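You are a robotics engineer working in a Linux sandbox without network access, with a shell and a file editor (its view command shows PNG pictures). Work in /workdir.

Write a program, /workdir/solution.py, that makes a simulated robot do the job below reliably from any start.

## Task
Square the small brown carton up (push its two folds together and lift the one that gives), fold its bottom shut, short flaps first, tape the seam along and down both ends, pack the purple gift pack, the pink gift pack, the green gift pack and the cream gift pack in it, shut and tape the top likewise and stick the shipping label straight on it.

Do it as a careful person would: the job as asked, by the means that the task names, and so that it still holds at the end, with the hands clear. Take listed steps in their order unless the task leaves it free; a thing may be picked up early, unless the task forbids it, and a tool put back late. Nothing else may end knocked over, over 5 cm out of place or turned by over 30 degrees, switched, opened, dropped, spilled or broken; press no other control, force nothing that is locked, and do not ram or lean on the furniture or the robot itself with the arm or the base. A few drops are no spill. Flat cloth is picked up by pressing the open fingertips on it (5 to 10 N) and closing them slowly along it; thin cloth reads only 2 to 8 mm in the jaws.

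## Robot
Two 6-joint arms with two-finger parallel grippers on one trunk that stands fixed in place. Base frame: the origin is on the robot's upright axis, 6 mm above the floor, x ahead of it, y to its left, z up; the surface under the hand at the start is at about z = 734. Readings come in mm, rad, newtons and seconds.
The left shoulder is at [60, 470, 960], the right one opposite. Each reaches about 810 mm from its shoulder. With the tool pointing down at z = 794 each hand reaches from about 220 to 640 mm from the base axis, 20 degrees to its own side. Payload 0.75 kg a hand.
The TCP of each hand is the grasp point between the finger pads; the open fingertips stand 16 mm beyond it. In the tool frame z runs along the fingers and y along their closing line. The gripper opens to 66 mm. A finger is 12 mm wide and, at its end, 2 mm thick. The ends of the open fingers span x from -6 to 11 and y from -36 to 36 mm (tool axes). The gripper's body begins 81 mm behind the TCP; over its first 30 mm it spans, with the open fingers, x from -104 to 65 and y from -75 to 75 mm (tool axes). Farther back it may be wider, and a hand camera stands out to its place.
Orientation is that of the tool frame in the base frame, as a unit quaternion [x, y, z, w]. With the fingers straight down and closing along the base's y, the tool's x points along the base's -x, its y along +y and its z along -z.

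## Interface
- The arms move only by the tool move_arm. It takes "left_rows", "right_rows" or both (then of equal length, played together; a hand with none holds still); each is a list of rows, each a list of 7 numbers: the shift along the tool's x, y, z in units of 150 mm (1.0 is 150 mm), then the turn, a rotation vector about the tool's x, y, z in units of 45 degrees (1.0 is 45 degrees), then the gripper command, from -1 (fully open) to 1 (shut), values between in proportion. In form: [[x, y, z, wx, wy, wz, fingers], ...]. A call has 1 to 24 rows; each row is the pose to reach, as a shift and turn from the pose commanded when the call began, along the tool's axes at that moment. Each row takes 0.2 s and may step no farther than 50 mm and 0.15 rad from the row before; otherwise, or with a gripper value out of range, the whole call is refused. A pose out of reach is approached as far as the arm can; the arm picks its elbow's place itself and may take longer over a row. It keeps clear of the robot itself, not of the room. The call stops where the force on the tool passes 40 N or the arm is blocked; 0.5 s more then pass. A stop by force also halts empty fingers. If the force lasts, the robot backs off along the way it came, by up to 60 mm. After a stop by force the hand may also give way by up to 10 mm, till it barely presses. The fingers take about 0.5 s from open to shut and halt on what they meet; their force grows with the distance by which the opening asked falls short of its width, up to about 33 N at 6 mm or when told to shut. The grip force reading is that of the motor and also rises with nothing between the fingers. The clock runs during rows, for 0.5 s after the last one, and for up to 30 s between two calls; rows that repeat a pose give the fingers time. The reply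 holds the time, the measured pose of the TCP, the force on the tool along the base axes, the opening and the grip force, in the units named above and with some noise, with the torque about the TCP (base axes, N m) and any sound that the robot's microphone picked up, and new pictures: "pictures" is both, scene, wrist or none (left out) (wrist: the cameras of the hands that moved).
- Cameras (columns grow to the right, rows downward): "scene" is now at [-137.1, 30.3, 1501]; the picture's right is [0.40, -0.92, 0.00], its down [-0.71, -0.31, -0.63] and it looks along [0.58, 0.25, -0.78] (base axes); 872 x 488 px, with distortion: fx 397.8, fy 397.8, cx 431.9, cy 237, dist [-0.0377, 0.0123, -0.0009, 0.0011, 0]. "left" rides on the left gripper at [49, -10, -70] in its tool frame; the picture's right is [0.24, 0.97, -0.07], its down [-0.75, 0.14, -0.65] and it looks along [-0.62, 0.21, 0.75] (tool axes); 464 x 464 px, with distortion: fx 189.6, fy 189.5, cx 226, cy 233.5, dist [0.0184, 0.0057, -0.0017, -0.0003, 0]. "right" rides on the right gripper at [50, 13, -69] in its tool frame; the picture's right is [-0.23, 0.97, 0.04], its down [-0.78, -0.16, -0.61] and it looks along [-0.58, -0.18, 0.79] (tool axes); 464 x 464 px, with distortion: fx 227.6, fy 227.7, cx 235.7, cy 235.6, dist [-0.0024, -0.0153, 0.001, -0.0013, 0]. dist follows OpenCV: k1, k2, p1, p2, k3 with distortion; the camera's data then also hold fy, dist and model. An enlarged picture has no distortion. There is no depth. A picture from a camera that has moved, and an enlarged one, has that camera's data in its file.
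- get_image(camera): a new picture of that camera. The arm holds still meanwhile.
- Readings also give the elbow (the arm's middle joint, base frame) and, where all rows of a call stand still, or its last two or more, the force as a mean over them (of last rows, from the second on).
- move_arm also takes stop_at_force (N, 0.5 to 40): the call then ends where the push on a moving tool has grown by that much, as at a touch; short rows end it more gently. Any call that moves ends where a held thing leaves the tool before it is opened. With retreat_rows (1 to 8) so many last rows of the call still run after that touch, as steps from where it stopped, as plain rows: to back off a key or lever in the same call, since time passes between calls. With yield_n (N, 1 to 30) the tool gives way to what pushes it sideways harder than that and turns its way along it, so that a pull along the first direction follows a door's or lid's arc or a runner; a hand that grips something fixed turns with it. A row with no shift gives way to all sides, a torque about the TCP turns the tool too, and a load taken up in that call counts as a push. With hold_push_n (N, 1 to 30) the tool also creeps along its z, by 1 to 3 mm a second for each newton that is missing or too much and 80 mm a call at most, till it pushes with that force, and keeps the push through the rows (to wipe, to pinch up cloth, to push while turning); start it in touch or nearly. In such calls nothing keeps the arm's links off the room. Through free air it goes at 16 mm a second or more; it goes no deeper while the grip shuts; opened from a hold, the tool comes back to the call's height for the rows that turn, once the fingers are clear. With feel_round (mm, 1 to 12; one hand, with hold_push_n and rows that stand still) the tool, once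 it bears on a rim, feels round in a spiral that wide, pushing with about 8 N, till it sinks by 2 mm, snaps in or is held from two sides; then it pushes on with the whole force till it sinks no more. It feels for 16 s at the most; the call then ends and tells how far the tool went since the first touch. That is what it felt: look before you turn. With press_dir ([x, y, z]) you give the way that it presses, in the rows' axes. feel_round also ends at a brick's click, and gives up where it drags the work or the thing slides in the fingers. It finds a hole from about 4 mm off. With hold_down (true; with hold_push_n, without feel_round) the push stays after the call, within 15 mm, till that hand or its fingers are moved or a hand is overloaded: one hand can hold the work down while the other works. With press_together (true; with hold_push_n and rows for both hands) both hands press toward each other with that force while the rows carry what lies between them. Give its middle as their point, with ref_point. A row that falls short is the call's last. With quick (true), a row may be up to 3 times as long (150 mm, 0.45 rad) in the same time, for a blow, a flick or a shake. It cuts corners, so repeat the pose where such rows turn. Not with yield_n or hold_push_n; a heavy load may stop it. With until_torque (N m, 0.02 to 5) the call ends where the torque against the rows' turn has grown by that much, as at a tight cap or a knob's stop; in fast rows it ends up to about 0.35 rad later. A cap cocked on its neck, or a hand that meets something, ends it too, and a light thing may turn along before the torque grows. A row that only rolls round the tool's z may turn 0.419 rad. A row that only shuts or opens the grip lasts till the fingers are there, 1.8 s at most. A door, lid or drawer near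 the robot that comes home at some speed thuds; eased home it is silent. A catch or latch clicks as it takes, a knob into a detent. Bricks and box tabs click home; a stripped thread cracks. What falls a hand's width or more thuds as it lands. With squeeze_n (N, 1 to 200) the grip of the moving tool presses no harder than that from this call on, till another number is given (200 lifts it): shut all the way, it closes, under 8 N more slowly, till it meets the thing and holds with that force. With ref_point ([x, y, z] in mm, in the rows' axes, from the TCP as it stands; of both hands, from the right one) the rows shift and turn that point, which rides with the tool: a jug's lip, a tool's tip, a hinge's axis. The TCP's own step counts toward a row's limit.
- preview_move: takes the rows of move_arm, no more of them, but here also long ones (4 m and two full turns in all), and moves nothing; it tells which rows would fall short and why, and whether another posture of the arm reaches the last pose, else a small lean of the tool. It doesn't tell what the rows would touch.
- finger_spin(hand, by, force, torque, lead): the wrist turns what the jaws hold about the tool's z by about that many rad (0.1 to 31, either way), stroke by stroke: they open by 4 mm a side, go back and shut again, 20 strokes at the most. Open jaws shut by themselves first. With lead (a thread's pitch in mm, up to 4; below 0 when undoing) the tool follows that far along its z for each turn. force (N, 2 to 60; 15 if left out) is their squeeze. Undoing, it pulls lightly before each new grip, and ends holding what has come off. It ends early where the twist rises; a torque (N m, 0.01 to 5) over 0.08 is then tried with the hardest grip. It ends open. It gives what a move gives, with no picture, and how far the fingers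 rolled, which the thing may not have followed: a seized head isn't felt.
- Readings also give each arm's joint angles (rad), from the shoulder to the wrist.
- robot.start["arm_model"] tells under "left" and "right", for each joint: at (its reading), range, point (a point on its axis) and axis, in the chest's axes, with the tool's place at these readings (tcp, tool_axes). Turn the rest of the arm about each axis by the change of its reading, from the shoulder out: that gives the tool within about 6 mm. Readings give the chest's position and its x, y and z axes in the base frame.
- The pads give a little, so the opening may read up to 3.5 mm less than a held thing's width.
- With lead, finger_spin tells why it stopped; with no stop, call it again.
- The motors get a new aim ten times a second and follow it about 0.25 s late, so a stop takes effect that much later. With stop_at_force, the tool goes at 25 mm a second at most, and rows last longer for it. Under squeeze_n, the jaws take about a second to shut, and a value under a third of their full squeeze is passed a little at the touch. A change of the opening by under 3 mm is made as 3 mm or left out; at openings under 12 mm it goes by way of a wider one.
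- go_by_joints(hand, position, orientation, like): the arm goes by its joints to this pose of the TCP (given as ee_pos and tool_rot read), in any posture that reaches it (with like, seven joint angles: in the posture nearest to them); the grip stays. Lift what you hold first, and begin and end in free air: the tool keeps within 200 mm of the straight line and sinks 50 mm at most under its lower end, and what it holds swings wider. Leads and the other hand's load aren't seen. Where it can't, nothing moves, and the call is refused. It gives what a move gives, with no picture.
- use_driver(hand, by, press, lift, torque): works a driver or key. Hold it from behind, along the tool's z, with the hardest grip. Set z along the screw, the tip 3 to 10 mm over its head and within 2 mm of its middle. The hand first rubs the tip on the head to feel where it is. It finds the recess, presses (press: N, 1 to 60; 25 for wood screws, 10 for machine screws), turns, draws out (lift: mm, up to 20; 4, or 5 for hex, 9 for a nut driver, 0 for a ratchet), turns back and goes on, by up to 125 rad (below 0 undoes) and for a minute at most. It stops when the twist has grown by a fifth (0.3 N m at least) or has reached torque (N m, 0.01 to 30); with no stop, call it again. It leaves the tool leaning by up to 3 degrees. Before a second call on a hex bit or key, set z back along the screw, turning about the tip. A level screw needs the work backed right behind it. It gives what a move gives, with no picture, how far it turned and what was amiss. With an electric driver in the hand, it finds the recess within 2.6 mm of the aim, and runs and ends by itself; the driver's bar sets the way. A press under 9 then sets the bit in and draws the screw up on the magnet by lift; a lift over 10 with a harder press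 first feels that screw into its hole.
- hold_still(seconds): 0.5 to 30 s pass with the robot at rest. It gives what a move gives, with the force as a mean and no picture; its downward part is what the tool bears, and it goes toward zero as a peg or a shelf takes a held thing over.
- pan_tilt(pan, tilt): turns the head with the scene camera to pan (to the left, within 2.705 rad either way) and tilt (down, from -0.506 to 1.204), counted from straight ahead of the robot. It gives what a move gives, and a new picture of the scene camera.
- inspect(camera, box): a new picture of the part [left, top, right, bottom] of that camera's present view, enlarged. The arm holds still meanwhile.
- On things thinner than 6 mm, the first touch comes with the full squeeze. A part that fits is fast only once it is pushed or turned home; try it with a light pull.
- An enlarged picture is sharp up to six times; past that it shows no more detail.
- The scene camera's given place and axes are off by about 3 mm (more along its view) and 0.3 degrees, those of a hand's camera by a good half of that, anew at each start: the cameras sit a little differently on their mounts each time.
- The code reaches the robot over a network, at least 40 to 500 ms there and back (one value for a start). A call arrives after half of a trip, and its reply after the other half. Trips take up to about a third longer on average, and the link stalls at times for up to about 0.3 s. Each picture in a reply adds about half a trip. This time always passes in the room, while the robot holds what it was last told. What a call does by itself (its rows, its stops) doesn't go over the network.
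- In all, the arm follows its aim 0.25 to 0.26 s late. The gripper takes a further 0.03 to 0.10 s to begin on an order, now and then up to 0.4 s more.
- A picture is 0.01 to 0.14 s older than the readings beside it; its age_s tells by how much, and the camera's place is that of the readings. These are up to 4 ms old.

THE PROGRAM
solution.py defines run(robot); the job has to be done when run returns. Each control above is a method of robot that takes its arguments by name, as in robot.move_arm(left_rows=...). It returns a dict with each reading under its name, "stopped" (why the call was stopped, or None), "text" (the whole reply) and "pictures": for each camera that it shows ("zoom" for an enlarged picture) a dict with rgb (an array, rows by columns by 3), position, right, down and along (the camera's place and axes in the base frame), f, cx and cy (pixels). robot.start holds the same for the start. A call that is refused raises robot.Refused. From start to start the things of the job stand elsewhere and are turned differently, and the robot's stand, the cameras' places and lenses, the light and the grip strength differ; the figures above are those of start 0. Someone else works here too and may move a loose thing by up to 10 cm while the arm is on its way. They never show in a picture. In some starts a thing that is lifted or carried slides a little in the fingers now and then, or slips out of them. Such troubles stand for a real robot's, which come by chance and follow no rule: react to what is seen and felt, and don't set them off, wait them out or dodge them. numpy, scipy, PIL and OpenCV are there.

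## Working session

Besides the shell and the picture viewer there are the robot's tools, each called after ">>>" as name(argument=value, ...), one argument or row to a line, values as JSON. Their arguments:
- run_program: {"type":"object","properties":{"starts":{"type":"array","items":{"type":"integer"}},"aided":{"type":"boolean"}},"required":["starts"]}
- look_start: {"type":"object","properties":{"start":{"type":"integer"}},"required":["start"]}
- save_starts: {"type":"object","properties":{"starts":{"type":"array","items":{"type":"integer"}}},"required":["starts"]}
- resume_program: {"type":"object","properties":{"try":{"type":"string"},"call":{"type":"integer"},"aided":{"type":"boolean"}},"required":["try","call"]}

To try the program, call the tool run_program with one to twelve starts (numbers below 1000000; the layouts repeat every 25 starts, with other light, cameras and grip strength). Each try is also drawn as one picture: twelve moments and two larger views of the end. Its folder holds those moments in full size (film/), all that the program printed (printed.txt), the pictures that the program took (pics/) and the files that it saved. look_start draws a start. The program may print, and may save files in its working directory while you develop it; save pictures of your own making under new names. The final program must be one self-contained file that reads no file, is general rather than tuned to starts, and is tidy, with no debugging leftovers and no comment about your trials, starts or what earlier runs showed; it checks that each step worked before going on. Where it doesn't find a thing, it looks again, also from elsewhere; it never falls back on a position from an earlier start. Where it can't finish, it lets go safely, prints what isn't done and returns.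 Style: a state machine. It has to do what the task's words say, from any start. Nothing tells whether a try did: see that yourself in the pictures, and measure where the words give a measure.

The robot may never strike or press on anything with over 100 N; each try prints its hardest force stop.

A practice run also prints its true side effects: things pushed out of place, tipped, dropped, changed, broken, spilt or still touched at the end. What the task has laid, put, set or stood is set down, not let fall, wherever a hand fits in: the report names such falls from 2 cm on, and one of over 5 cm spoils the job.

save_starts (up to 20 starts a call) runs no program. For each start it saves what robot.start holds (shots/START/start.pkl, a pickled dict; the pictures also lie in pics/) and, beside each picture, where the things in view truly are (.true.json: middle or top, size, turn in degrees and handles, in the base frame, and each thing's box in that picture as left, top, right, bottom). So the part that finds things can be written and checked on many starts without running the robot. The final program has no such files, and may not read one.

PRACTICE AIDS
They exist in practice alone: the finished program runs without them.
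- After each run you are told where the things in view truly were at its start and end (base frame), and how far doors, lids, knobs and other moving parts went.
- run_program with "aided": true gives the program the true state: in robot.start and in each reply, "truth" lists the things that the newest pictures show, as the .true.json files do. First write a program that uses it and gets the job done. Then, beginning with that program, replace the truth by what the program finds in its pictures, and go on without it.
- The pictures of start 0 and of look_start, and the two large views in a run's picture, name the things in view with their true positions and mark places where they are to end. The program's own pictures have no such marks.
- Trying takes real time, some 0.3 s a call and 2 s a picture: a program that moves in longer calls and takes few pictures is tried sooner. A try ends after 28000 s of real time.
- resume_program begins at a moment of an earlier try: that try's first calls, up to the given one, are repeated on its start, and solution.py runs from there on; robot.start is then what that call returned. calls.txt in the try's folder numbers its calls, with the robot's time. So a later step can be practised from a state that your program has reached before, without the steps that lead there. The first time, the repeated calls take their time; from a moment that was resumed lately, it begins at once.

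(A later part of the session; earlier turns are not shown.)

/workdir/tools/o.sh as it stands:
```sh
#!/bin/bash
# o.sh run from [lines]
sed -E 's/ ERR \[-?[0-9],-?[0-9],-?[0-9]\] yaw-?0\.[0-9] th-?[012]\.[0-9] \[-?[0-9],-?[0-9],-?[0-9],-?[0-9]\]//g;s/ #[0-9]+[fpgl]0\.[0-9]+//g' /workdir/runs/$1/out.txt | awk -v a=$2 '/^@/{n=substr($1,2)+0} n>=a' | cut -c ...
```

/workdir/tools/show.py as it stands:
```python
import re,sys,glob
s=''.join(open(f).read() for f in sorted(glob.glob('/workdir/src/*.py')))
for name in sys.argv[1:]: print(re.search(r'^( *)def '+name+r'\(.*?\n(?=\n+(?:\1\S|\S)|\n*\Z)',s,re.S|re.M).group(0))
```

View /workdir/v/a.png

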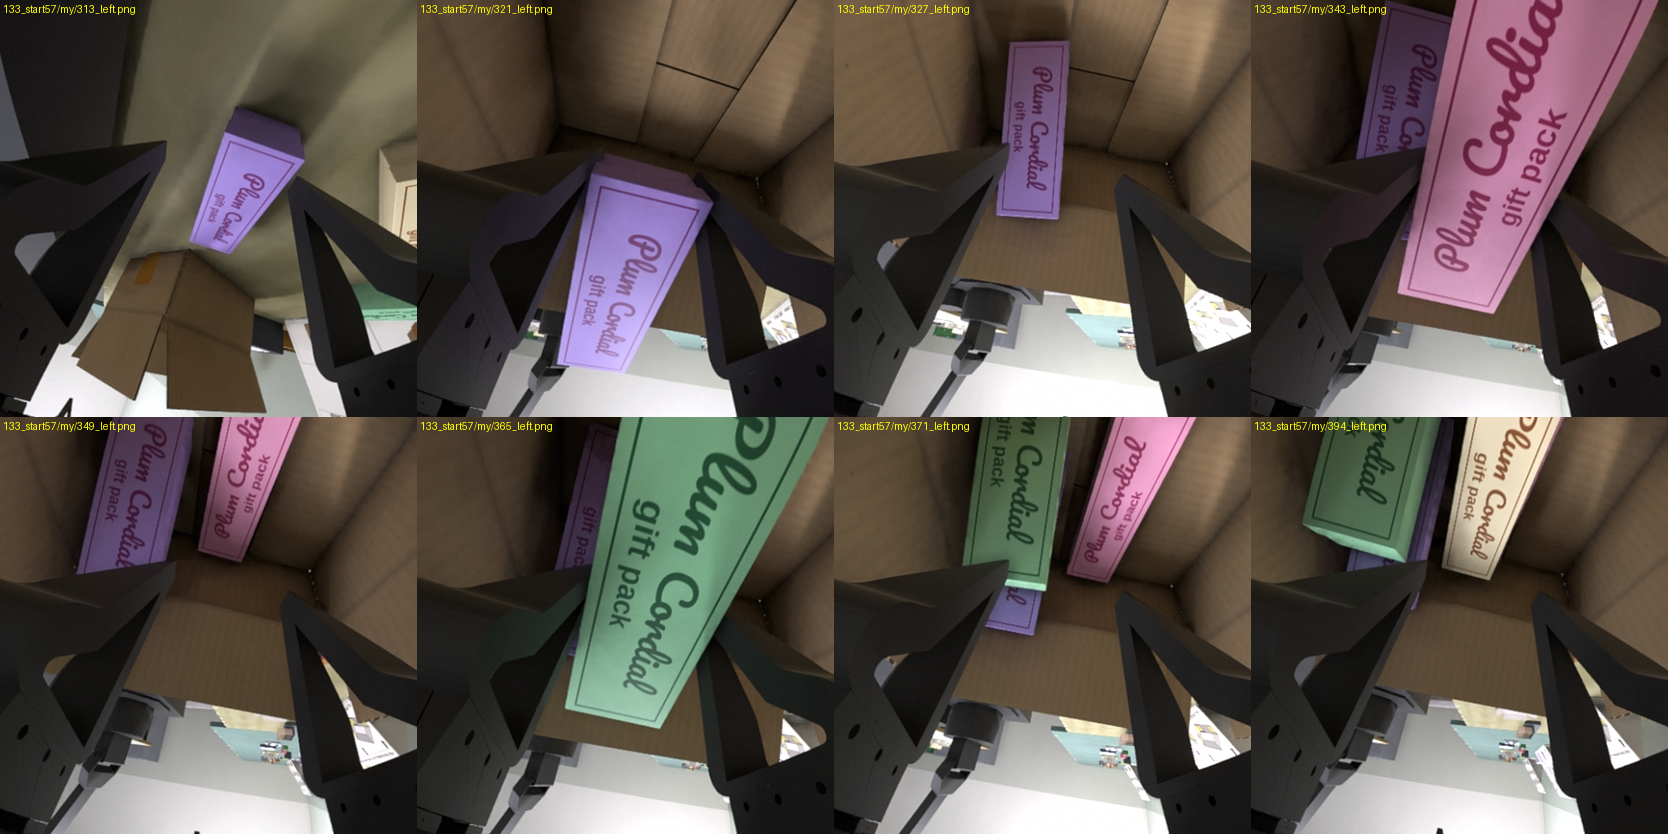

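```bash
cd /workdir && wc -l src/*.py && python3 tools/show.py pack_gift find_held pack_grasp still_there
```

```text
   169 src/a_geometry.py
   292 src/b_arms.py
   192 src/c_vision.py
   125 src/d_things.py
   284 src/e_finding.py
   134 src/f_bench.py
   913 src/g_job.py
  2109 total
    def pack_gift(self):
        """Take the next pack and lay it in the carton."""
        rig, bench, left = self.rig, self.bench, self.left
        colour = next(c for c in self.SLOTS if c in bench.packs)
        along, pile, roll = self.SLOTS[colour]
        carton = bench.see_carton()
        grip = self.take_pack(colour)
        shape, (_, width, height) = bench.packs[colour].shape, bench.packs[colour].size

        def hand(y, z, tilt=0.0):
            return carton.frame @ Pose((0, y, z + width / 2 * sin(tilt)), turn(X, tilt)) @ grip

        rest = self.piles[pile] + height - 45
        above = hand(0.55 * along, height + 145).turned(carton.frame.R[:, 1], 15)
        rig.travel(left, left.postures(above)[0])
        self.check_unmoved()
        rig.move({left: hand(0.55 * along, height + 65)}, mm=20)
        expected = left.pose @ grip.inverse()
        seen, share = find_held([self.eyes.wrist(left).unprinted(expected.p)], shape, expected, grip.p, (6, 1, 4, 2, 10, 2))
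        if share > 0.4:
            grip = Pose(seen.inverse() @ left.pose.p, grip.R)
        rig.move({left: [hand(0.55 * along, height + 65), hand(along, rest + 45, roll), hand(along, rest, roll)]}, mm=8)
        rig.settle({left: hand(along, rest, roll)}, 3)
        if left.width < width - 6:
            raise Trouble(f"the {colour} gift pack has slipped out")
        left.held = []
        rig.fingers([left], max(OPEN, opening(left.width + 9)))
        rig.move({left: [hand(along, rest + 45, roll), hand(0.55 * along, height + 100)]}, mm=15)
        laid = carton.frame @ Pose((0, along, rest))
        share = slide([self.eyes.wrist(left).unprinted(laid.p)], shape, laid, (12, 7, 4, 3))[1]
        rig.move({left: above})
        rig.park(left)
        if share < 0.3 and bench.pack_in(self.eyes.scene(), colour):
            raise Trouble(f"the {colour} gift pack does not lie in the carton")
        del bench.packs[colour]
        self.piles[pile] += height
        self.tick(f"pack the {colour} gift pack")
        return self.pack_gift if bench.packs else self.fold_top_short_flaps

def find_held(views, shape, frame, pivot, spread):
    """A thing in a hand, which may have slid and turned about `pivot`: its frame and the share of its edges found."""
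    def placed(numbers):
        return frame @ Pose.placing(pivot, pivot + numbers[:3], from_rotvec(np.radians(numbers[3:])))

    trials = [vec(x, 0, 0, 0, pitch, 0) for x in np.linspace(-2, 2, 5) * spread[0] for pitch in np.arange(-30, 45, 2.0)]
    scores = np.zeros(len(trials))
    for view in views:
        outline = Outline(view, moved(frame, shape))
        edges = np.array([outline.of(moved(placed(trial), shape)) for trial in trials])
        scores += view.contrast(edges, cv2.GaussianBlur(view.tones, (0, 0), 3.0), 3.0).sum(1)
    numbers, share = fit(views, lambda n: moved(placed(n), shape), trials[scores.argmax()], spread, (7, 5, 3, 2, 1.5))
    return placed(numbers), share

    def pack_grasp(self, top, height):
        """The best way to take a pack: the hand in the pack's frame, and its way down."""
        bench, left = self.bench, self.left
        near = [Rig.PLATFORM, *bench.carton.blocks()]
        options = []
        for frame in (f for f in (top, top @ level(0, 0, 0, 180)) if f.R[1, 0] > -0.3):
            for lean, roll in itertools.product(range(12, 43, 6), range(-21, 28, 3)):
                grip = Pose.placing(TIP, (-14, 0, 9 - height), aim(-Z * cos(lean) - X * sin(lean), x=X))
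                hand = (frame @ grip).turned(frame.R[:, 0], -roll, frame @ grip @ TIP)
                hand = hand.shifted(Z * max(0, 33 * abs(sin(roll)) - 6) - frame.R[:, 1] * roll / 9)
                stretch = np.linalg.norm(hand @ (0, 0, -left.HAND) + 50 * Z - left.shoulder)
                room = self.rig.clearance(left, [hand, hand.shifted(50 * Z)], near, 66).min()
                liked, wrung = np.interp(top.p[0], (480, 560), (0, 6)), max(0, abs(left.postures(hand)[0][5]) - 2.7)
                cost = abs(roll - liked) + lean / 2 + 3 * max(0, 12 - room) + 5 * max(0, stretch - 592) + 500 * wrung
                options.append((cost, grip, [hand.shifted(50 * Z), hand]))
        return min(options, key=lambda option: option[0])[1:]

    def still_there(self, arm, shape, frame, rise=0.01):
        """Where the hand's own camera sees a thing that should lie at `frame`."""
        view = self.eyes.wrist(arm).unprinted(frame.p)
        tries = [(*slide([view], shape, frame @ Pose(by), (14, 10, 7, 4, 2, 2), rise), 0.14 * by.any()) for by in grid(40, 20, 20)]
        found, share, _ = max(tries, key=lambda t: t[1] - t[2])
        if share < 0.4 or found.gap(frame)[0] > 25:
            raise Trouble("a thing is no longer where it was")
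        return found
```

```bash
cd /workdir && cat src/b_arms.py
```

```text
# ---------------------------------------------------------------- arms

class Trouble(Exception):
    """A step did not work."""


class Arm:
    """One arm: its kinematics, the zero errors and the lag of its joints, and its commanded pose."""

    UPPER, FORE, HAND, CROOK = 305.8, 300.0, 199.7, 0.1959
    LOW = vec(-3.05, -1.81, 0.22, -3.05, -1.83, -3.05)
    HIGH = vec(3.05, 1.22, 3.10, 3.05, 2.19, 3.05)
    LAG = vec(0.004, 0.001, 0.001, 0.004, 0.005, 0.004)
    SOFT = vec(0.0, 5.5, 3.0, 15.0, 10.0, 40.0) * 1e-6
    PARKED = vec(0, -0.45, 1.95, 0, 1.64, 0)
    BODY = [box((-35, 20), (-75, 75), (-105, -81)), box((20, 64), (-24, 24), (-105, -67)),
            box((-110, -35), (-22, 22), (-134, -92)), box((-30, 30), (-30, 30), (-228, -105))]
    BODY_POINTS = lattice(BODY)
    FINGER_EDGE = np.array([(13.7, 43.7, -4), (10.1, 33.6, 16), (0.3, 33.1, 16), (-16.3, 37.7, -30)])

    def __init__(self, side, reply):
        self.side = side
        sign = -1.0 if side == "left" else 1.0
        self.signs = vec(sign, 1, 1, sign, 1, sign)
        self.shoulder = vec(60, -470 * sign, 960)
        self.zero = np.zeros(6)
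        self.camera_offset = np.zeros(3)
        self.grip, self.load, self.held = OPEN, 0.0, []
        self.read(reply)
        self.command = self.goal = self.reading
        self.astray = False

    def read(self, reply):
        quaternion = reply[self.side + "_tool_rot"]
        self.reading = Pose(reply[self.side + "_ee_pos"], Rotation.from_quat(quaternion).as_matrix())
        self.motors = self.solve(self.reading, np.delete(reply[self.side + "_joint angles"], 2))
        self.force = np.array(reply[self.side + "_force"])
        self.width, self.squeeze = reply[self.side + "_width"], reply[self.side + "_finger_force"]

    @property
    def joints(self):
        return self.motors + self.zero

    @property
    def pose(self):
        return self.forward(self.joints)

    def chain(self, joints):
        """The frames of the upper arm, the forearm, the wrist and the tool."""
        q = joints * self.signs
        waist = from_rotvec(Z * q[0])
        upper = Pose(self.shoulder, waist @ from_rotvec(Y * (q[1] + self.CROOK)))
        fore = Pose(upper @ (0, 0, self.UPPER), waist @ from_rotvec(Y * (q[1] + q[2])) @ from_rotvec(Z * q[3]))
        wrist = fore @ Pose((0, 0, self.FORE), from_rotvec(Y * q[4]))
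        return upper, fore, wrist, wrist @ Pose((0, 0, self.HAND), from_rotvec(Z * q[5]))

    def forward(self, joints):
        return self.chain(joints)[-1]

    def finger_blocks(self):
        steps = (((-12, 18), 11, 14), ((-34, -12), 19, 34), ((-77, -34), 30, 54))
        inner = self.width / 2 + 1
        return moved(self.pose, [box((-x, x), (k * inner, k * (inner + y)), zs) for zs, x, y in steps for k in (1, -1)])

    def blocks(self):
        """Cuboids that hold the whole arm."""
        upper, fore, _, tool = self.chain(self.joints)
        half = self.width / 2
        hand = [box((-10, 18), (-half - 14, half + 14), (-8, 22)), box((-30, 30), (-half - 36, half + 36), (-81, -8))]
        hand += [solid * np.r_[1 + 6 / np.linalg.norm(solid[:, :3], axis=0), 1] for solid in self.BODY]
        return [*moved(upper, box((-55, 55), (-50, 50), (-130, 345))),
                *moved(fore, box((-42, 42), (-48, 48), (-40, 325))), *moved(tool, hand)]

    def points(self, width):
        """Points of the hand and of what it holds, in the tool's frame."""
        rims = ((0, 2, 16), (10, 2, 16), (-8, 12, -5), (14, 12, -5), (-17, 22, -30), (20, 22, -30), (0, 36, -60))
        fingers = [(x, side * (width / 2 + y), z) for x, y, z in rims for side in (1, -1)]
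        return np.concatenate([self.BODY_POINTS, fingers, *([lattice(self.held)] if self.held else [])])

    def droop(self, joints):
        """How far the joints sag under the arm's weight and its load, and how far friction holds them back."""
        upper, fore, wrist, tool = self.chain(joints)
        axes = np.array([Z, upper.R[:, 1], upper.R[:, 1], fore.R[:, 2], fore.R[:, 1], tool.R[:, 2]])
        origins = np.array([upper.p, upper.p, fore.p, wrist.p, wrist.p, wrist.p])

        def levers(point):
            return np.cross(axes, point - origins)[:, 2] * self.signs * self.SOFT

        own = (4.5 * levers(wrist.p) + 3.6 * levers(tool.p)) * vec(1, 1, 0.8, 0.2, 0.2, 0)
        held = self.load * levers(tool @ (-60, 0, 20))
        return 0.85 * own + held, self.LAG + 0.9 * np.abs(own) + 0.25 * np.abs(held)

    def postures(self, pose):
        """The joint angles for a pose, with the wrist bent either way."""
        w = pose.p - self.HAND * pose.R[:, 2] - self.shoulder
        a, b = self.UPPER, self.FORE
        bend = math.acos(np.clip((w @ w - a * a - b * b) / (2 * a * b), -1, 1))
        lean = math.atan2(math.hypot(w[0], w[1]), w[2]) - math.atan2(b * math.sin(bend), a + b * math.cos(bend))
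        base = [math.atan2(w[1], w[0]), lean - self.CROOK, bend + self.CROOK]
        M = (from_rotvec(Z * base[0]) @ from_rotvec(Y * (lean + bend))).T @ pose.R
        wrist = vec(math.atan2(M[1, 2], M[0, 2]), math.acos(np.clip(M[2, 2], -1, 1)), math.atan2(M[2, 1], -M[2, 0]))
        flipped = wrapped(vec(wrist[0] + math.pi, -wrist[1], wrist[2] + math.pi), 2 * math.pi)
        return [np.r_[base, q] * self.signs for q in (wrist, flipped)]

    def solve(self, pose, near):
        """The joint angles for a pose, in the posture nearest to `near`."""
        both = [near + wrapped(q - near, 2 * math.pi) for q in self.postures(pose)]
        return min(both, key=lambda q: np.abs(q - near).sum())

    def leeway(self, way, joints, straight=0.15):
        """How far (rad) the joints stay from their ends, and the wrist from straight, on a way that begins so."""
        track = [joints]
        for pose in between({self: way}, 40.0, 0.15)[self]:
            track.append(self.solve(pose, track[-1]))
        track = np.array(track) - self.zero
        jerk = np.abs(np.diff(track, axis=0)).max(initial=0.0)
        bend = track[:, 2].min() + self.zero[2] - self.LOW[2] - 0.08
        return min((track - self.LOW).min(), (self.HIGH - track).min(), np.abs(track[:, 4]).min() - straight, 1.0 - jerk, bend)

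    def commands(self, poses, start=None):
        """Poses to command so that the lagging joints pass through the given ones."""
        q = self.solve(start or self.pose, self.joints)
        lead = self.solve(self.command, self.motors) + self.zero - q
        out = []
        for pose in poses:
            step = self.solve(pose, q) - q
            q = q + step
            sag, lag = self.droop(q)
            full = sag + np.sign(step) * lag
            lead = sag + (lead - sag) * np.exp(-np.abs(step).max() / 0.08)
            span = np.where((full - lead) * step > 0, 0.004, 0.05)
            lead = lead + (full - lead) * (1 - np.exp(-np.abs(step) / span))
            out.append(self.forward(q - self.zero + lead))
        return out

    def rows(self, commands, grips):
        back = self.command.inverse()
        steps = [back @ pose for pose in commands]
        return [[*(s.p / 150).tolist(), *(rotvec(s.R) / (math.pi / 4)).tolist(), float(g)] for s, g in zip(steps, grips)]

    def halted(self, on_line, commands):
        """Work out what is commanded after a stop."""
        self.command = self.reading
        if on_line and len(commands) > 1:
            along = commands[-1].p - commands[-2].p
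            part = (self.reading.p - commands[-1].p) @ along / max(along @ along, 1e-6)
            self.command = commands[-1].shifted(part * along)


def opening(width):
    """The gripper command for this many millimetres."""
    return 1 - width / 33


class Rig:
    """The robot's controls, in terms of poses in the base frame. `obstacles()` gives cuboids to keep clear of."""

    PLATFORM = box((-100, 178), (-800, 800), (780, 833))

    def __init__(self, robot, obstacles):
        self.robot, self.obstacles = robot, obstacles
        self.arms = self.left, self.right = Arm("left", robot.start), Arm("right", robot.start)
        self.heard = ""

    def call(self, name, **arguments):
        try:
            reply = getattr(self.robot, name)(**arguments)
        except self.robot.Refused as refusal:
            raise Trouble(f"the robot refused: {refusal}") from refusal
        if "left_ee_pos" in reply:
            for arm in self.arms:
                arm.read(reply)
        self.heard += "".join(re.findall("heard:.*", reply["text"]))
        return reply

    def move(self, ways, mm=35.0, rad=0.12, grip=None, onward=False, **options):
        """Move arms through their lists of poses, in step. True if a stop that was asked for ended it.

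        With `onward` a way begins at the last goal and not where the arm is, so a push is kept up."""
        ways = {arm: [arm.goal if onward else arm.pose, *(way if isinstance(way, list) else [way])] for arm, way in ways.items()}
        for arm, way in ways.items():
            arm.goal, arm.grip = way[-1], arm.grip if grip is None else grip
        return self.play({arm: arm.commands(track, ways[arm][0]) for arm, track in between(ways, mm, rad).items()}, **options)

    def play(self, commands, ease=None, **options):
        """Send commanded poses as rows, split so that no row and no call is too long. `ease` is the grip at the end."""
        tracks = between({arm: [arm.command, *poses] for arm, poses in commands.items()}, 45.0, 0.14)
        while any(tracks.values()):
            grips = {arm: np.linspace(arm.grip, arm.grip if ease is None else ease, len(track) + 1)[1:25]
                     for arm, track in tracks.items()}
            rows = {arm.side + "_rows": arm.rows(track[:24], grips[arm]) for arm, track in tracks.items()}
            reply = self.call("move_arm", **rows, **options)
            why = reply["stopped"] or "".join(re.findall(".*out of reach.*", reply["text"]))
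            done = int(next(iter(re.findall(r"row (\d+)", why)), 24))
            for arm in self.arms:
                sent = [arm.command, *tracks.get(arm, [])[:done]]
                arm.command, arm.grip = sent[-1], grips.get(arm, [arm.grip])[:done][-1]
                arm.astray |= f"{arm.side} hand out of reach" in reply["text"]
                if reply["stopped"]:
                    arm.halted("row's line" in why, sent)
            if "row's line" in why:
                return True
            if why and not ("left the tool" in why and not any(arm.held for arm in tracks)):
                raise Trouble(why.split(";")[0])
            tracks = {arm: track[done - bool(why):] for arm, track in tracks.items()}
        return False

    def settle(self, goals, within=1.5):
        """Correct what is left between the arms and their goals."""
        for _ in range(2):
            off = {arm: goal for arm, goal in goals.items() if arm.pose.gap(goal)[0] > within}
            if off:
                self.move(off)

    def fingers(self, arms, grip, **options):
        for arm in arms:
            arm.grip = grip
        self.play({arm: [arm.command] * 3 for arm in arms}, **options)

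    def touch(self, arm, by):
        """Go slowly until the tool meets something firm. True if it did."""
        return self.move({arm: arm.pose.shifted(by)}, mm=3.0, stop_at_force=10.0)

    def press(self, arm, newtons):
        """Lean down on what the hand touches."""
        for _ in range(6):
            missing = newtons - arm.force[2]
            if missing > 2:
                self.play({arm: [arm.command.shifted(-Z * min(8, missing / 1.3) * k / 3) for k in (1, 2, 3)]})

    def clearance(self, arm, poses, obstacles, width):
        """How far the hand stays from each obstacle on its way through the poses."""
        points = arm.points(width)
        return np.min([distances(pose @ points, obstacles) for pose in [poses[0], *between({arm: poses}, 30.0, 0.2)[arm]]], axis=0)

    def travel(self, arm, joints):
        """Go by the joints, on the shortest of a few routes that keeps clear of everything.

        Rows cannot steer a nearly straight wrist, so the arm swings across such stretches where it can."""
        start = arm.joints
        obstacles = [*self.obstacles(), *(self.right if arm is self.left else self.left).blocks()]

        def drawn_back(q, part):
            return np.r_[q[:3] + part * (arm.PARKED[:3] - q[:3]), q[3:]]

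        def room(route):
            return self.clearance(arm, [arm.forward(q) for q in route], obstacles, arm.width)

        wanted = np.minimum(np.minimum(room([start]), room([joints])) - 2, 30)
        routes = []
        for a, b in sorted(itertools.product((0, 0.3, 0.6, 1), repeat=2), key=sum):
            stops = [start, drawn_back(start, a), drawn_back(joints, b), joints]
            route = [q for p, r in zip(stops, stops[1:]) for q in np.linspace(p, r, math.ceil(np.abs(r - p).max() / 0.09) + 1)[1:]]
            routes.append(((room(route or [joints]) - wanted).min(), route))
            if routes[-1][0] >= 0:
                break
        for straight, leg in itertools.groupby(max(routes, key=lambda r: r[0])[1], lambda q: abs(q[4]) < 0.3):
            leg = list(leg)
            if straight:
                with contextlib.suppress(Trouble):
                    self.swing(arm, leg[-1])
                    continue
            self.play({arm: arm.commands([arm.forward(q) for q in leg])})
        if arm.astray or np.abs(arm.joints - joints).max() > 0.5:
            self.swing(arm, joints)

    def swing(self, arm, joints):
        """Let the robot take the arm into this posture; after that the commanded pose is known for sure."""
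        pose = arm.forward(joints - arm.zero)
        reply = self.call("go_by_joints", hand=arm.side, position=pose.p.tolist(),
                          orientation=Rotation.from_matrix(pose.R).as_quat().tolist(),
                          like=np.insert(joints - arm.zero, 2, 0.0).tolist())
        arm.command, arm.astray = arm.reading if reply["stopped"] else pose, False

    def begin(self, arm, *ways, ample=0.25):
        """Travel to the beginning of the way that suits the arm best, the earlier the better, and give that way.

        Leeway beyond `ample` counts for nothing."""
        options = [(way, q, arm.leeway(way, q), 0.003 * rank + 0.04 * ample * np.abs(q - arm.joints).sum())
                   for rank, way in enumerate(ways) for q in arm.postures(way[0])]
        options = [option for option in options if option[2] > 0]
        if not options:
            raise Trouble(f"the {arm.side} hand does not reach there")
        way, joints, _, _ = max(options, key=lambda option: min(option[2], ample) - option[3])
        self.travel(arm, joints)
        return way

    def park(self, *arms):
        for arm in arms:
            if arm.astray or np.abs(arm.joints - arm.PARKED).max() > 0.1:
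                self.travel(arm, arm.PARKED)
```

```bash
cd /workdir && grep -n "def \|^class \|^# ---" src/g_job.py && sed -n '/def pack_grasp/,/def pack_gift/p' src/g_job.py | head -150
```

```text
2:# ---------------------------------------------------------------- the job
4:class Job:
14:    def __init__(self, robot):
27:    def run(self):
33:    def step(self):
44:    def let_go(self):
65:    def setbacks(self, *states):
69:    def obstacles(self):
72:    def station(self, place):
77:    def both(self, pose, *steps):
81:    def look(self, arm, camera, target):
89:    def drag(self, frame, there, middle, spread, check):
93:        def way(side, nearer):
108:    def slide_carton(self, place):
118:    def check_unmoved(self, slack=4):
123:    def check_pinch(self, *arms):
129:    def survey(self):
139:    def calibrate_arms(self):
169:    def clear_gun(self):
173:        def cramping():
187:    def clear_packs(self):
199:    def move_aside(self, colour):
213:    def opening_place(self, allowed=lambda frame: True):
221:    def place_carton(self):
237:    def check_flat_carton(self):
243:    def open_carton(self):
249:        def tip(side, at, lean):
252:        def beside(side, height):
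255:        def edge():
291:    def check_opened(self):
299:    def stand_carton(self):
308:        def fork(at, slope, deep, over=0):
312:        def sheet(roll, slope, lift):
335:    def check_standing(self):
341:    def square_carton(self):
367:    def fold_bottom_short_flaps(self):
372:        def pad(side, fold, width=4.0, out=None):
392:    def carry(self, place):
396:        def pinch(part, out, facing, lean):
413:    def turn_carton(self):
424:    def fold_bottom_long_flaps(self):
443:    def fold_top_short_flaps(self):
451:        def pad(side, fold, out=None):
474:    def fold_top_long_flap(self):
491:    def hold_lid(self):
515:    def gun_way(self, gun):
532:    def grasp_gun(self):
550:    def take_gun(self):
567:    def gun_hand(self, x, y, z, slope, twist=0.0):
574:    def roll(self, *steps, mm=4.0, onward=True):
581:    def roller_height(self, hand):
584:    def lay_tape(self):
619:    def lay_gun_down(self):
629:    def put_gun_back(self):
637:    def check_gun_back(self):
646:    def check_tape(self):
669:    def flip_carton(self):
676:        def tip(side, out, lift, roll, frame=carton.frame):
695:    def check_flipped(self):
704:    def spread_flaps(self):
727:    def pack_grasp(self, top, height):
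744:    def free_pack(self, colour):
767:    def take_pack(self, colour):
788:    def pack_gift(self):
797:        def hand(y, z, tilt=0.0):
827:    def lay_back(self, arm):
834:    def clear_feeder(self):
839:    def take_label(self):
845:        def way(label, slope, grip):
869:    def stick_label(self):
874:        def hand(slope, lift=0.0, back=0.0):
878:        def finger(x, lift):
895:    def check_label(self):
907:    def tick(self, item):
912:def run(robot):
    def pack_grasp(self, top, height):
        """The best way to take a pack: the hand in the pack's frame, and its way down."""
        bench, left = self.bench, self.left
        near = [Rig.PLATFORM, *bench.carton.blocks()]
        options = []
        for frame in (f for f in (top, top @ level(0, 0, 0, 180)) if f.R[1, 0] > -0.3):
            for lean, roll in itertools.product(range(12, 43, 6), range(-21, 28, 3)):
                grip = Pose.placing(TIP, (-14, 0, 9 - height), aim(-Z * cos(lean) - X * sin(lean), x=X))
                hand = (frame @ grip).turned(frame.R[:, 0], -roll, frame @ grip @ TIP)
                hand = hand.shifted(Z * max(0, 33 * abs(sin(roll)) - 6) - frame.R[:, 1] * roll / 9)
                stretch = np.linalg.norm(hand @ (0, 0, -left.HAND) + 50 * Z - left.shoulder)
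                room = self.rig.clearance(left, [hand, hand.shifted(50 * Z)], near, 66).min()
                liked, wrung = np.interp(top.p[0], (480, 560), (0, 6)), max(0, abs(left.postures(hand)[0][5]) - 2.7)
                cost = abs(roll - liked) + lean / 2 + 3 * max(0, 12 - room) + 5 * max(0, stretch - 592) + 500 * wrung
                options.append((cost, grip, [hand.shifted(50 * Z), hand]))
        return min(options, key=lambda option: option[0])[1:]

    def free_pack(self, colour):
        """Slide a pack that lies too far off, or too close to another, for a sound grasp, under the open fingertips."""
        rig, bench, left = self.rig, self.bench, self.left
        pack = bench.packs[colour]
        room = lattice([*pack.shape, box((-20, 20), (-36, 36), (-12, -12))], 15)
        along, across, _ = pack.top.inverse() @ left.shoulder
        away = math.hypot(max(0, abs(along) - 140), across)
        cramped = distances(pack.top @ room, bench.neighbours(colour)).min() < 1
        if pack.top.p[2] > bench.table + 42 or not (away > 600 or cramped):
            return
        near, deep = np.sign(across) * Y, np.interp(away, (250, 650), (7, 13))
        frames = [pack.top.shifted(max(0, away - 560) * pack.top.R @ near + by) for by in ((0, 0, 0), *grid(40, 100, 10))]
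        by = bench.roomiest(frames[0], frames, room, colour).p - pack.top.p
        hands = [pack.top @ Pose.placing((10, 0, 16), -10 * near * (away > 600), aim(-Z * cos(lean) - near * sin(lean), x=near))
                 for lean in (30, 20, 10, 0)]
        way = rig.begin(left, *([hand.shifted(35 * Z), hand, hand.shifted(by), hand.shifted(by + 70 * Z)] for hand in hands))
        hand = bench.still_there(left, pack.shape, pack.top) @ pack.top.inverse() @ way[1]
        rig.move({left: [hand.shifted(20 * Z), hand.shifted(-deep * Z)]}, mm=5)
        rig.move({left: hand.shifted(by + (2 - deep) * Z)}, mm=6, onward=True)
        rig.move({left: left.pose.shifted(70 * Z)}, mm=12)
        rig.park(left)
        bench.see_pack(colour)

    def take_pack(self, colour):
        """Lift a pack off the bench; gives the hand in the pack's frame."""
        rig, bench, left = self.rig, self.bench, self.left
        for other in bench.packs if self.setbacks(self.clear_packs, self.pack_gift) else [colour]:
            bench.see_pack(other)
        rig.fingers([left], OPEN)
        self.free_pack(colour)
        pack = bench.packs[colour]
        _, width, height = pack.size
        rig.begin(left, self.pack_grasp(pack.top, height)[1])
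        top = bench.still_there(left, pack.shape, pack.top, rise=0.01 + abs(pack.top.p[2] - height - bench.table) / 3)
        bench.packs[colour] = replace(pack, top=top)
        grip, self.way_back = self.pack_grasp(top, height)
        rig.move({left: self.way_back}, mm=8)
        rig.fingers([left], SHUT, squeeze_n=14)
        if not width - 6 < left.width < width + 12:
            raise Trouble(f"the {colour} gift pack is not between the fingers")
        left.held = moved(grip.inverse(), pack.shape)
        rig.move({left: self.way_back[0].shifted(20 * unit(left.shoulder - left.pose.p))}, mm=10)
        return grip

    def pack_gift(self):
```

```bash
cd /workdir && sed -n 1,130p src/g_job.py
```

```text
# ---------------------------------------------------------------- the job

class Job:
    """The state machine. A state does one step, checks it and gives the next state."""

    OPENING, SQUARING, BOTTOM_UP, UPRIGHT, LABELLING = (380, 90), (380, 10, 0), (395, -25, 65), (384, 14, 65), (384, 85, 100)
    SHEET = lattice([box((-137, 137), (-292, 122), (5, 5))])
    OPENING_ROOM = np.concatenate([SHEET, lattice([box((-25, 15), (130, 175), (35, 35)), box((-30, 20), (-358, -300), (55, 55))])])
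    LABEL_PLACE = Pose((0, -40, 0))
    SLOTS = {"purple": (52, 0, 13), "pink": (-8, 1, 8), "green": (61, 0, 15), "cream": (1, 1, 8)}
    TRIES = 5

    def __init__(self, robot):
        self.rig = Rig(robot, self.obstacles)
        self.eyes = Eyes(self.rig)
        self.bench = Bench(self.eyes)
        self.left, self.right = self.rig.arms
        self.sides = ((self.left, 1), (self.right, -1))
        self.gun_home = self.gun_place = self.gun_grip = self.label_grip = self.way_back = None
        self.push_height, self.gun_sag, self.piles = 8.0, 0.0, [0.0, 0.0]
        self.to_do = ["square the carton up", "shut and tape its bottom", *(f"pack the {c} gift pack" for c in self.SLOTS),
                      "shut and tape its top", "stick the label on"]
        self.state = self.again = self.survey
        self.failures = collections.Counter()

    def run(self):
        while self.state:
            self.step()
        if self.to_do:
            print("Not done: " + "; ".join(self.to_do) + ".")

    def step(self):
        """Run one state. After trouble, let go and take the job up at `self.again`."""
        state = self.again = self.state
        try:
            self.state = state()
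        except (Trouble, ArithmeticError, LookupError, ValueError, cv2.error) as trouble:
            print(f"{state.__name__}: {trouble}")
            self.failures[state.__name__, len(self.to_do)] += 1
            self.state = self.again if max(self.failures.values()) < self.TRIES else None
            self.let_go()

    def let_go(self):
        """Put back what the hands hold and draw them back, but for a hand that the next state needs as it is."""
        rig = self.rig
        busy = {self.take_gun: self.left, self.stick_label: self.right}.get(self.state)
        for arm in (arm for arm in (self.right, self.left) if arm is not busy):
            try:
                if arm.held and (arm.width > 15 or self.label_grip):
                    self.lay_gun_down() if arm.load else self.lay_back(arm)
                arm.held, arm.load = [], 0.0
                if arm.width > 0.8 or self.label_grip:
                    rig.fingers([arm], max(OPEN, opening(arm.width + 25)), squeeze_n=200)
                if arm.pose.p[2] < self.bench.table + 300:
                    rig.move({arm: arm.pose.shifted(25 * Z - 50 * arm.pose.R[:, 2])}, mm=10)
                rig.park(arm)
            except Trouble as trouble:
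                print(f"letting go: {trouble}")
                self.failures["let_go", len(self.to_do)] += 1
                if max(self.failures.values()) < self.TRIES:
                    return self.let_go()
                self.state = None

    def setbacks(self, *states):
        """How often these states have failed since something was last ticked off."""
        return sum(self.failures[state.__name__, len(self.to_do)] for state in states)

    def obstacles(self):
        return self.bench.obstacles()

    def station(self, place):
        """The carton as it is, moved to a place of work."""
        carton = self.bench.carton
        return replace(carton, frame=level(*place[:2], carton.frame.p[2], place[2]))

    def both(self, pose, *steps):
        """Ways for both hands, from a function of the hand's side (1 is left) and a step's numbers."""
        return {arm: [pose(side, *step) for step in steps] for arm, side in self.sides}

    def look(self, arm, camera, target):
        """A view of a target by a hand's camera, from a given place."""
        poses = [Pose.placing((50, 0, -70), camera, aim(target - camera, x=Z) @ turn(Z, roll) @ turn(Y, tilt))
                 for tilt in (8, 20, 35, 50) for roll in range(0, 360, 45)]
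        self.rig.fingers([arm], OPEN)
        self.rig.begin(arm, *([pose] for pose in poses if self.rig.clearance(arm, [pose], self.obstacles(), arm.width).min() > 25))
        return self.eyes.wrist(arm)

    def drag(self, frame, there, middle, spread, check):
        """Slide the carton from one frame to another, under two fingertips on either side of its point `middle`."""
        rig = self.rig

        def way(side, nearer):
            axes = aim(-Z * cos(10) - side * Y * sin(10), x=-X)
            return [frame.toward(there, part) @ Pose.placing(TIP, middle + vec(-nearer, side * spread, height), axes)
                    for part, height in ((0, 60), (0, 15), (0, -12), (0.5, -12), (1, -12), (1, 60))]

        rig.fingers(rig.arms, SHUT)
        ways = {arm: rig.begin(arm, *(way(side, nearer) for nearer in (0, 30, 60, 85)), ample=0.04) for arm, side in self.sides}
        check()
        rig.move({arm: way[1] for arm, way in ways.items()})
        rig.move({arm: way[2] for arm, way in ways.items()}, mm=4)
        rig.move({arm: way[3:-1] for arm, way in ways.items()}, mm=7, onward=True)
        lag = np.mean([arm.goal.p - arm.pose.p for arm in rig.arms], axis=0) * (X + Y)
        rig.move({arm: arm.goal.shifted(lag) for arm in rig.arms}, mm=7, onward=True)
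        rig.move({arm: way[-1] for arm, way in ways.items()})

    def slide_carton(self, place):
        """Slide the shut carton to a place of work, unless it is there."""
        carton, there = self.bench.see_carton(), self.station(place)
        if vec(*carton.frame.gap(there.frame)) @ (1, 150) > 45:
            self.drag(carton.seam, there.seam, (0, 0, 0), 72, self.check_unmoved)
            self.bench.carton = there
            self.rig.park(self.left, self.right)
            if vec(*self.bench.see_carton().frame.gap(there.frame)) @ (1, 100) > 50:
                raise Trouble("the carton did not slide with the hands")

    def check_unmoved(self, slack=4):
        before = self.bench.carton.frame
        if self.bench.see_carton().frame.gap(before)[0] > slack:
            raise Trouble("the carton has been moved")

    def check_pinch(self, *arms):
        if not all(1 < arm.width < 5 for arm in arms):
            raise Trouble("a flap is not between the fingers")

    # ------------------------------------------------------------ getting ready

    def survey(self):
        bench = self.bench
```

```bash
cd /workdir && W=200 tools/o.sh 133_start57 305 110
```

```text
@307 pack_gift F12 2s #308C0.72 [383,14,791] yaw64.7 th92.5 [-1,1,-30,-28] #313S0.54/0.59[-1,17,0] #319C0.68 [383,14,791] yaw64.7 th92.4 [-1,-1,-28,-28] #321H0.48[6,0,0][0,24,0] #327S0.42
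@329 pack_gift F14 2s #330C0.71 [371,1,792] yaw69.5 th92.5 [-1,1,-30,-27] #335S0.85/0.85[3,4,0] #341C0.72 [371,1,792] yaw69.5 th92.4 [-1,0,-30,-27] #343H0.79[7,0,4][-1,26,-1] #349S0.78
@352 pack_gift F22 2s #353C0.74 [370,1,792] yaw69.5 th92.5 [-1,1,-30,-27] #358S0.85/0.85[-2,-3,0] #363C0.71 [370,1,792] yaw69.4 th92.5 [-1,0,-30,-27] #365H0.80[8,0,4][-1,25,-1] #371S0.54
@374 pack_gift F14 2s #375C0.70 [362,-9,792] yaw72.8 th92.3 [-1,1,-30,-27] #380S0.79/0.79[3,0,0] #386C0.69 [362,-9,792] yaw72.8 th92.2 [-1,2,-30,-27] #388H0.80[0,0,2][0,0,0] #394S0.78
   #403 L462 !! stopped in row 19 (left hand): the force on the tool passed its limit at 40 N 
fold_top_short_flaps: stopped in row 19 (left hand): the force on the tool passed its limit at 40 N (the readings are from after the stop)
@397 fold_top_short_flaps F12 1s #398C0.69 [362,-9,792] yaw72.8 th92.3 [-1,1,-30,-27]
fold_top_short_flaps: the far short flap does not stay down
@408 fold_top_short_flaps F32 1s #409C0.71 [390,-32,792] yaw71.2 th92.1 [24,44,-30,-27] #418C0.53 [412,-51,792] yaw70.1 th92.3 [104,65,-32,-27]
@422 fold_top_short_flaps F33 1s #423C0.74 [422,-53,792] yaw68.4 th92.1 [78,67,-28,-27] #433C0.51 [434,-69,792] yaw68.2 th91.1 [106,126,-29,-26]
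   #439 L484 !! stopped in row 3 (right hand): the force on the tool passed its limit at 40 N 
fold_top_long_flap: stopped in row 3 (right hand): the force on the tool passed its limit at 40 N (the readings are from after the stop)
@434 fold_top_long_flap F36 0s
@444 fold_top_short_flaps F31 1s #445C0.63 [455,-83,792] yaw68.5 th92.1 [72,140,-16,-27] #455C0.54 [457,-95,792] yaw73.2 th92.0 [106,81,-21,-28]
   #460 L484 !! stopped in row 22 (right hand): the force on the tool passed its limit at 40 N 
fold_top_long_flap: stopped in row 22 (right hand): the force on the tool passed its limit at 40 N (the readings are from after the stop)
@456 fold_top_long_flap F29 0s
fold_top_short_flaps: the carton does not look as it should
@465 fold_top_short_flaps F7 2s #466C0.21 [456,-118,792] yaw77.9 th92.7 [127,61,-12,8] #467C0.30 [442,-195,792] yaw73.7 th90.3 [141,78,14,2]
fold_top_short_flaps: the carton does not look as it should
@468 fold_top_short_flaps F6 3s #469C0.20 [455,-118,792] yaw76.7 th92.8 [126,61,-12,9] #470C0.30 [442,-195,792] yaw73.8 th91.1 [142,79,14,2]
@471 END ['shut and tape its top']
```

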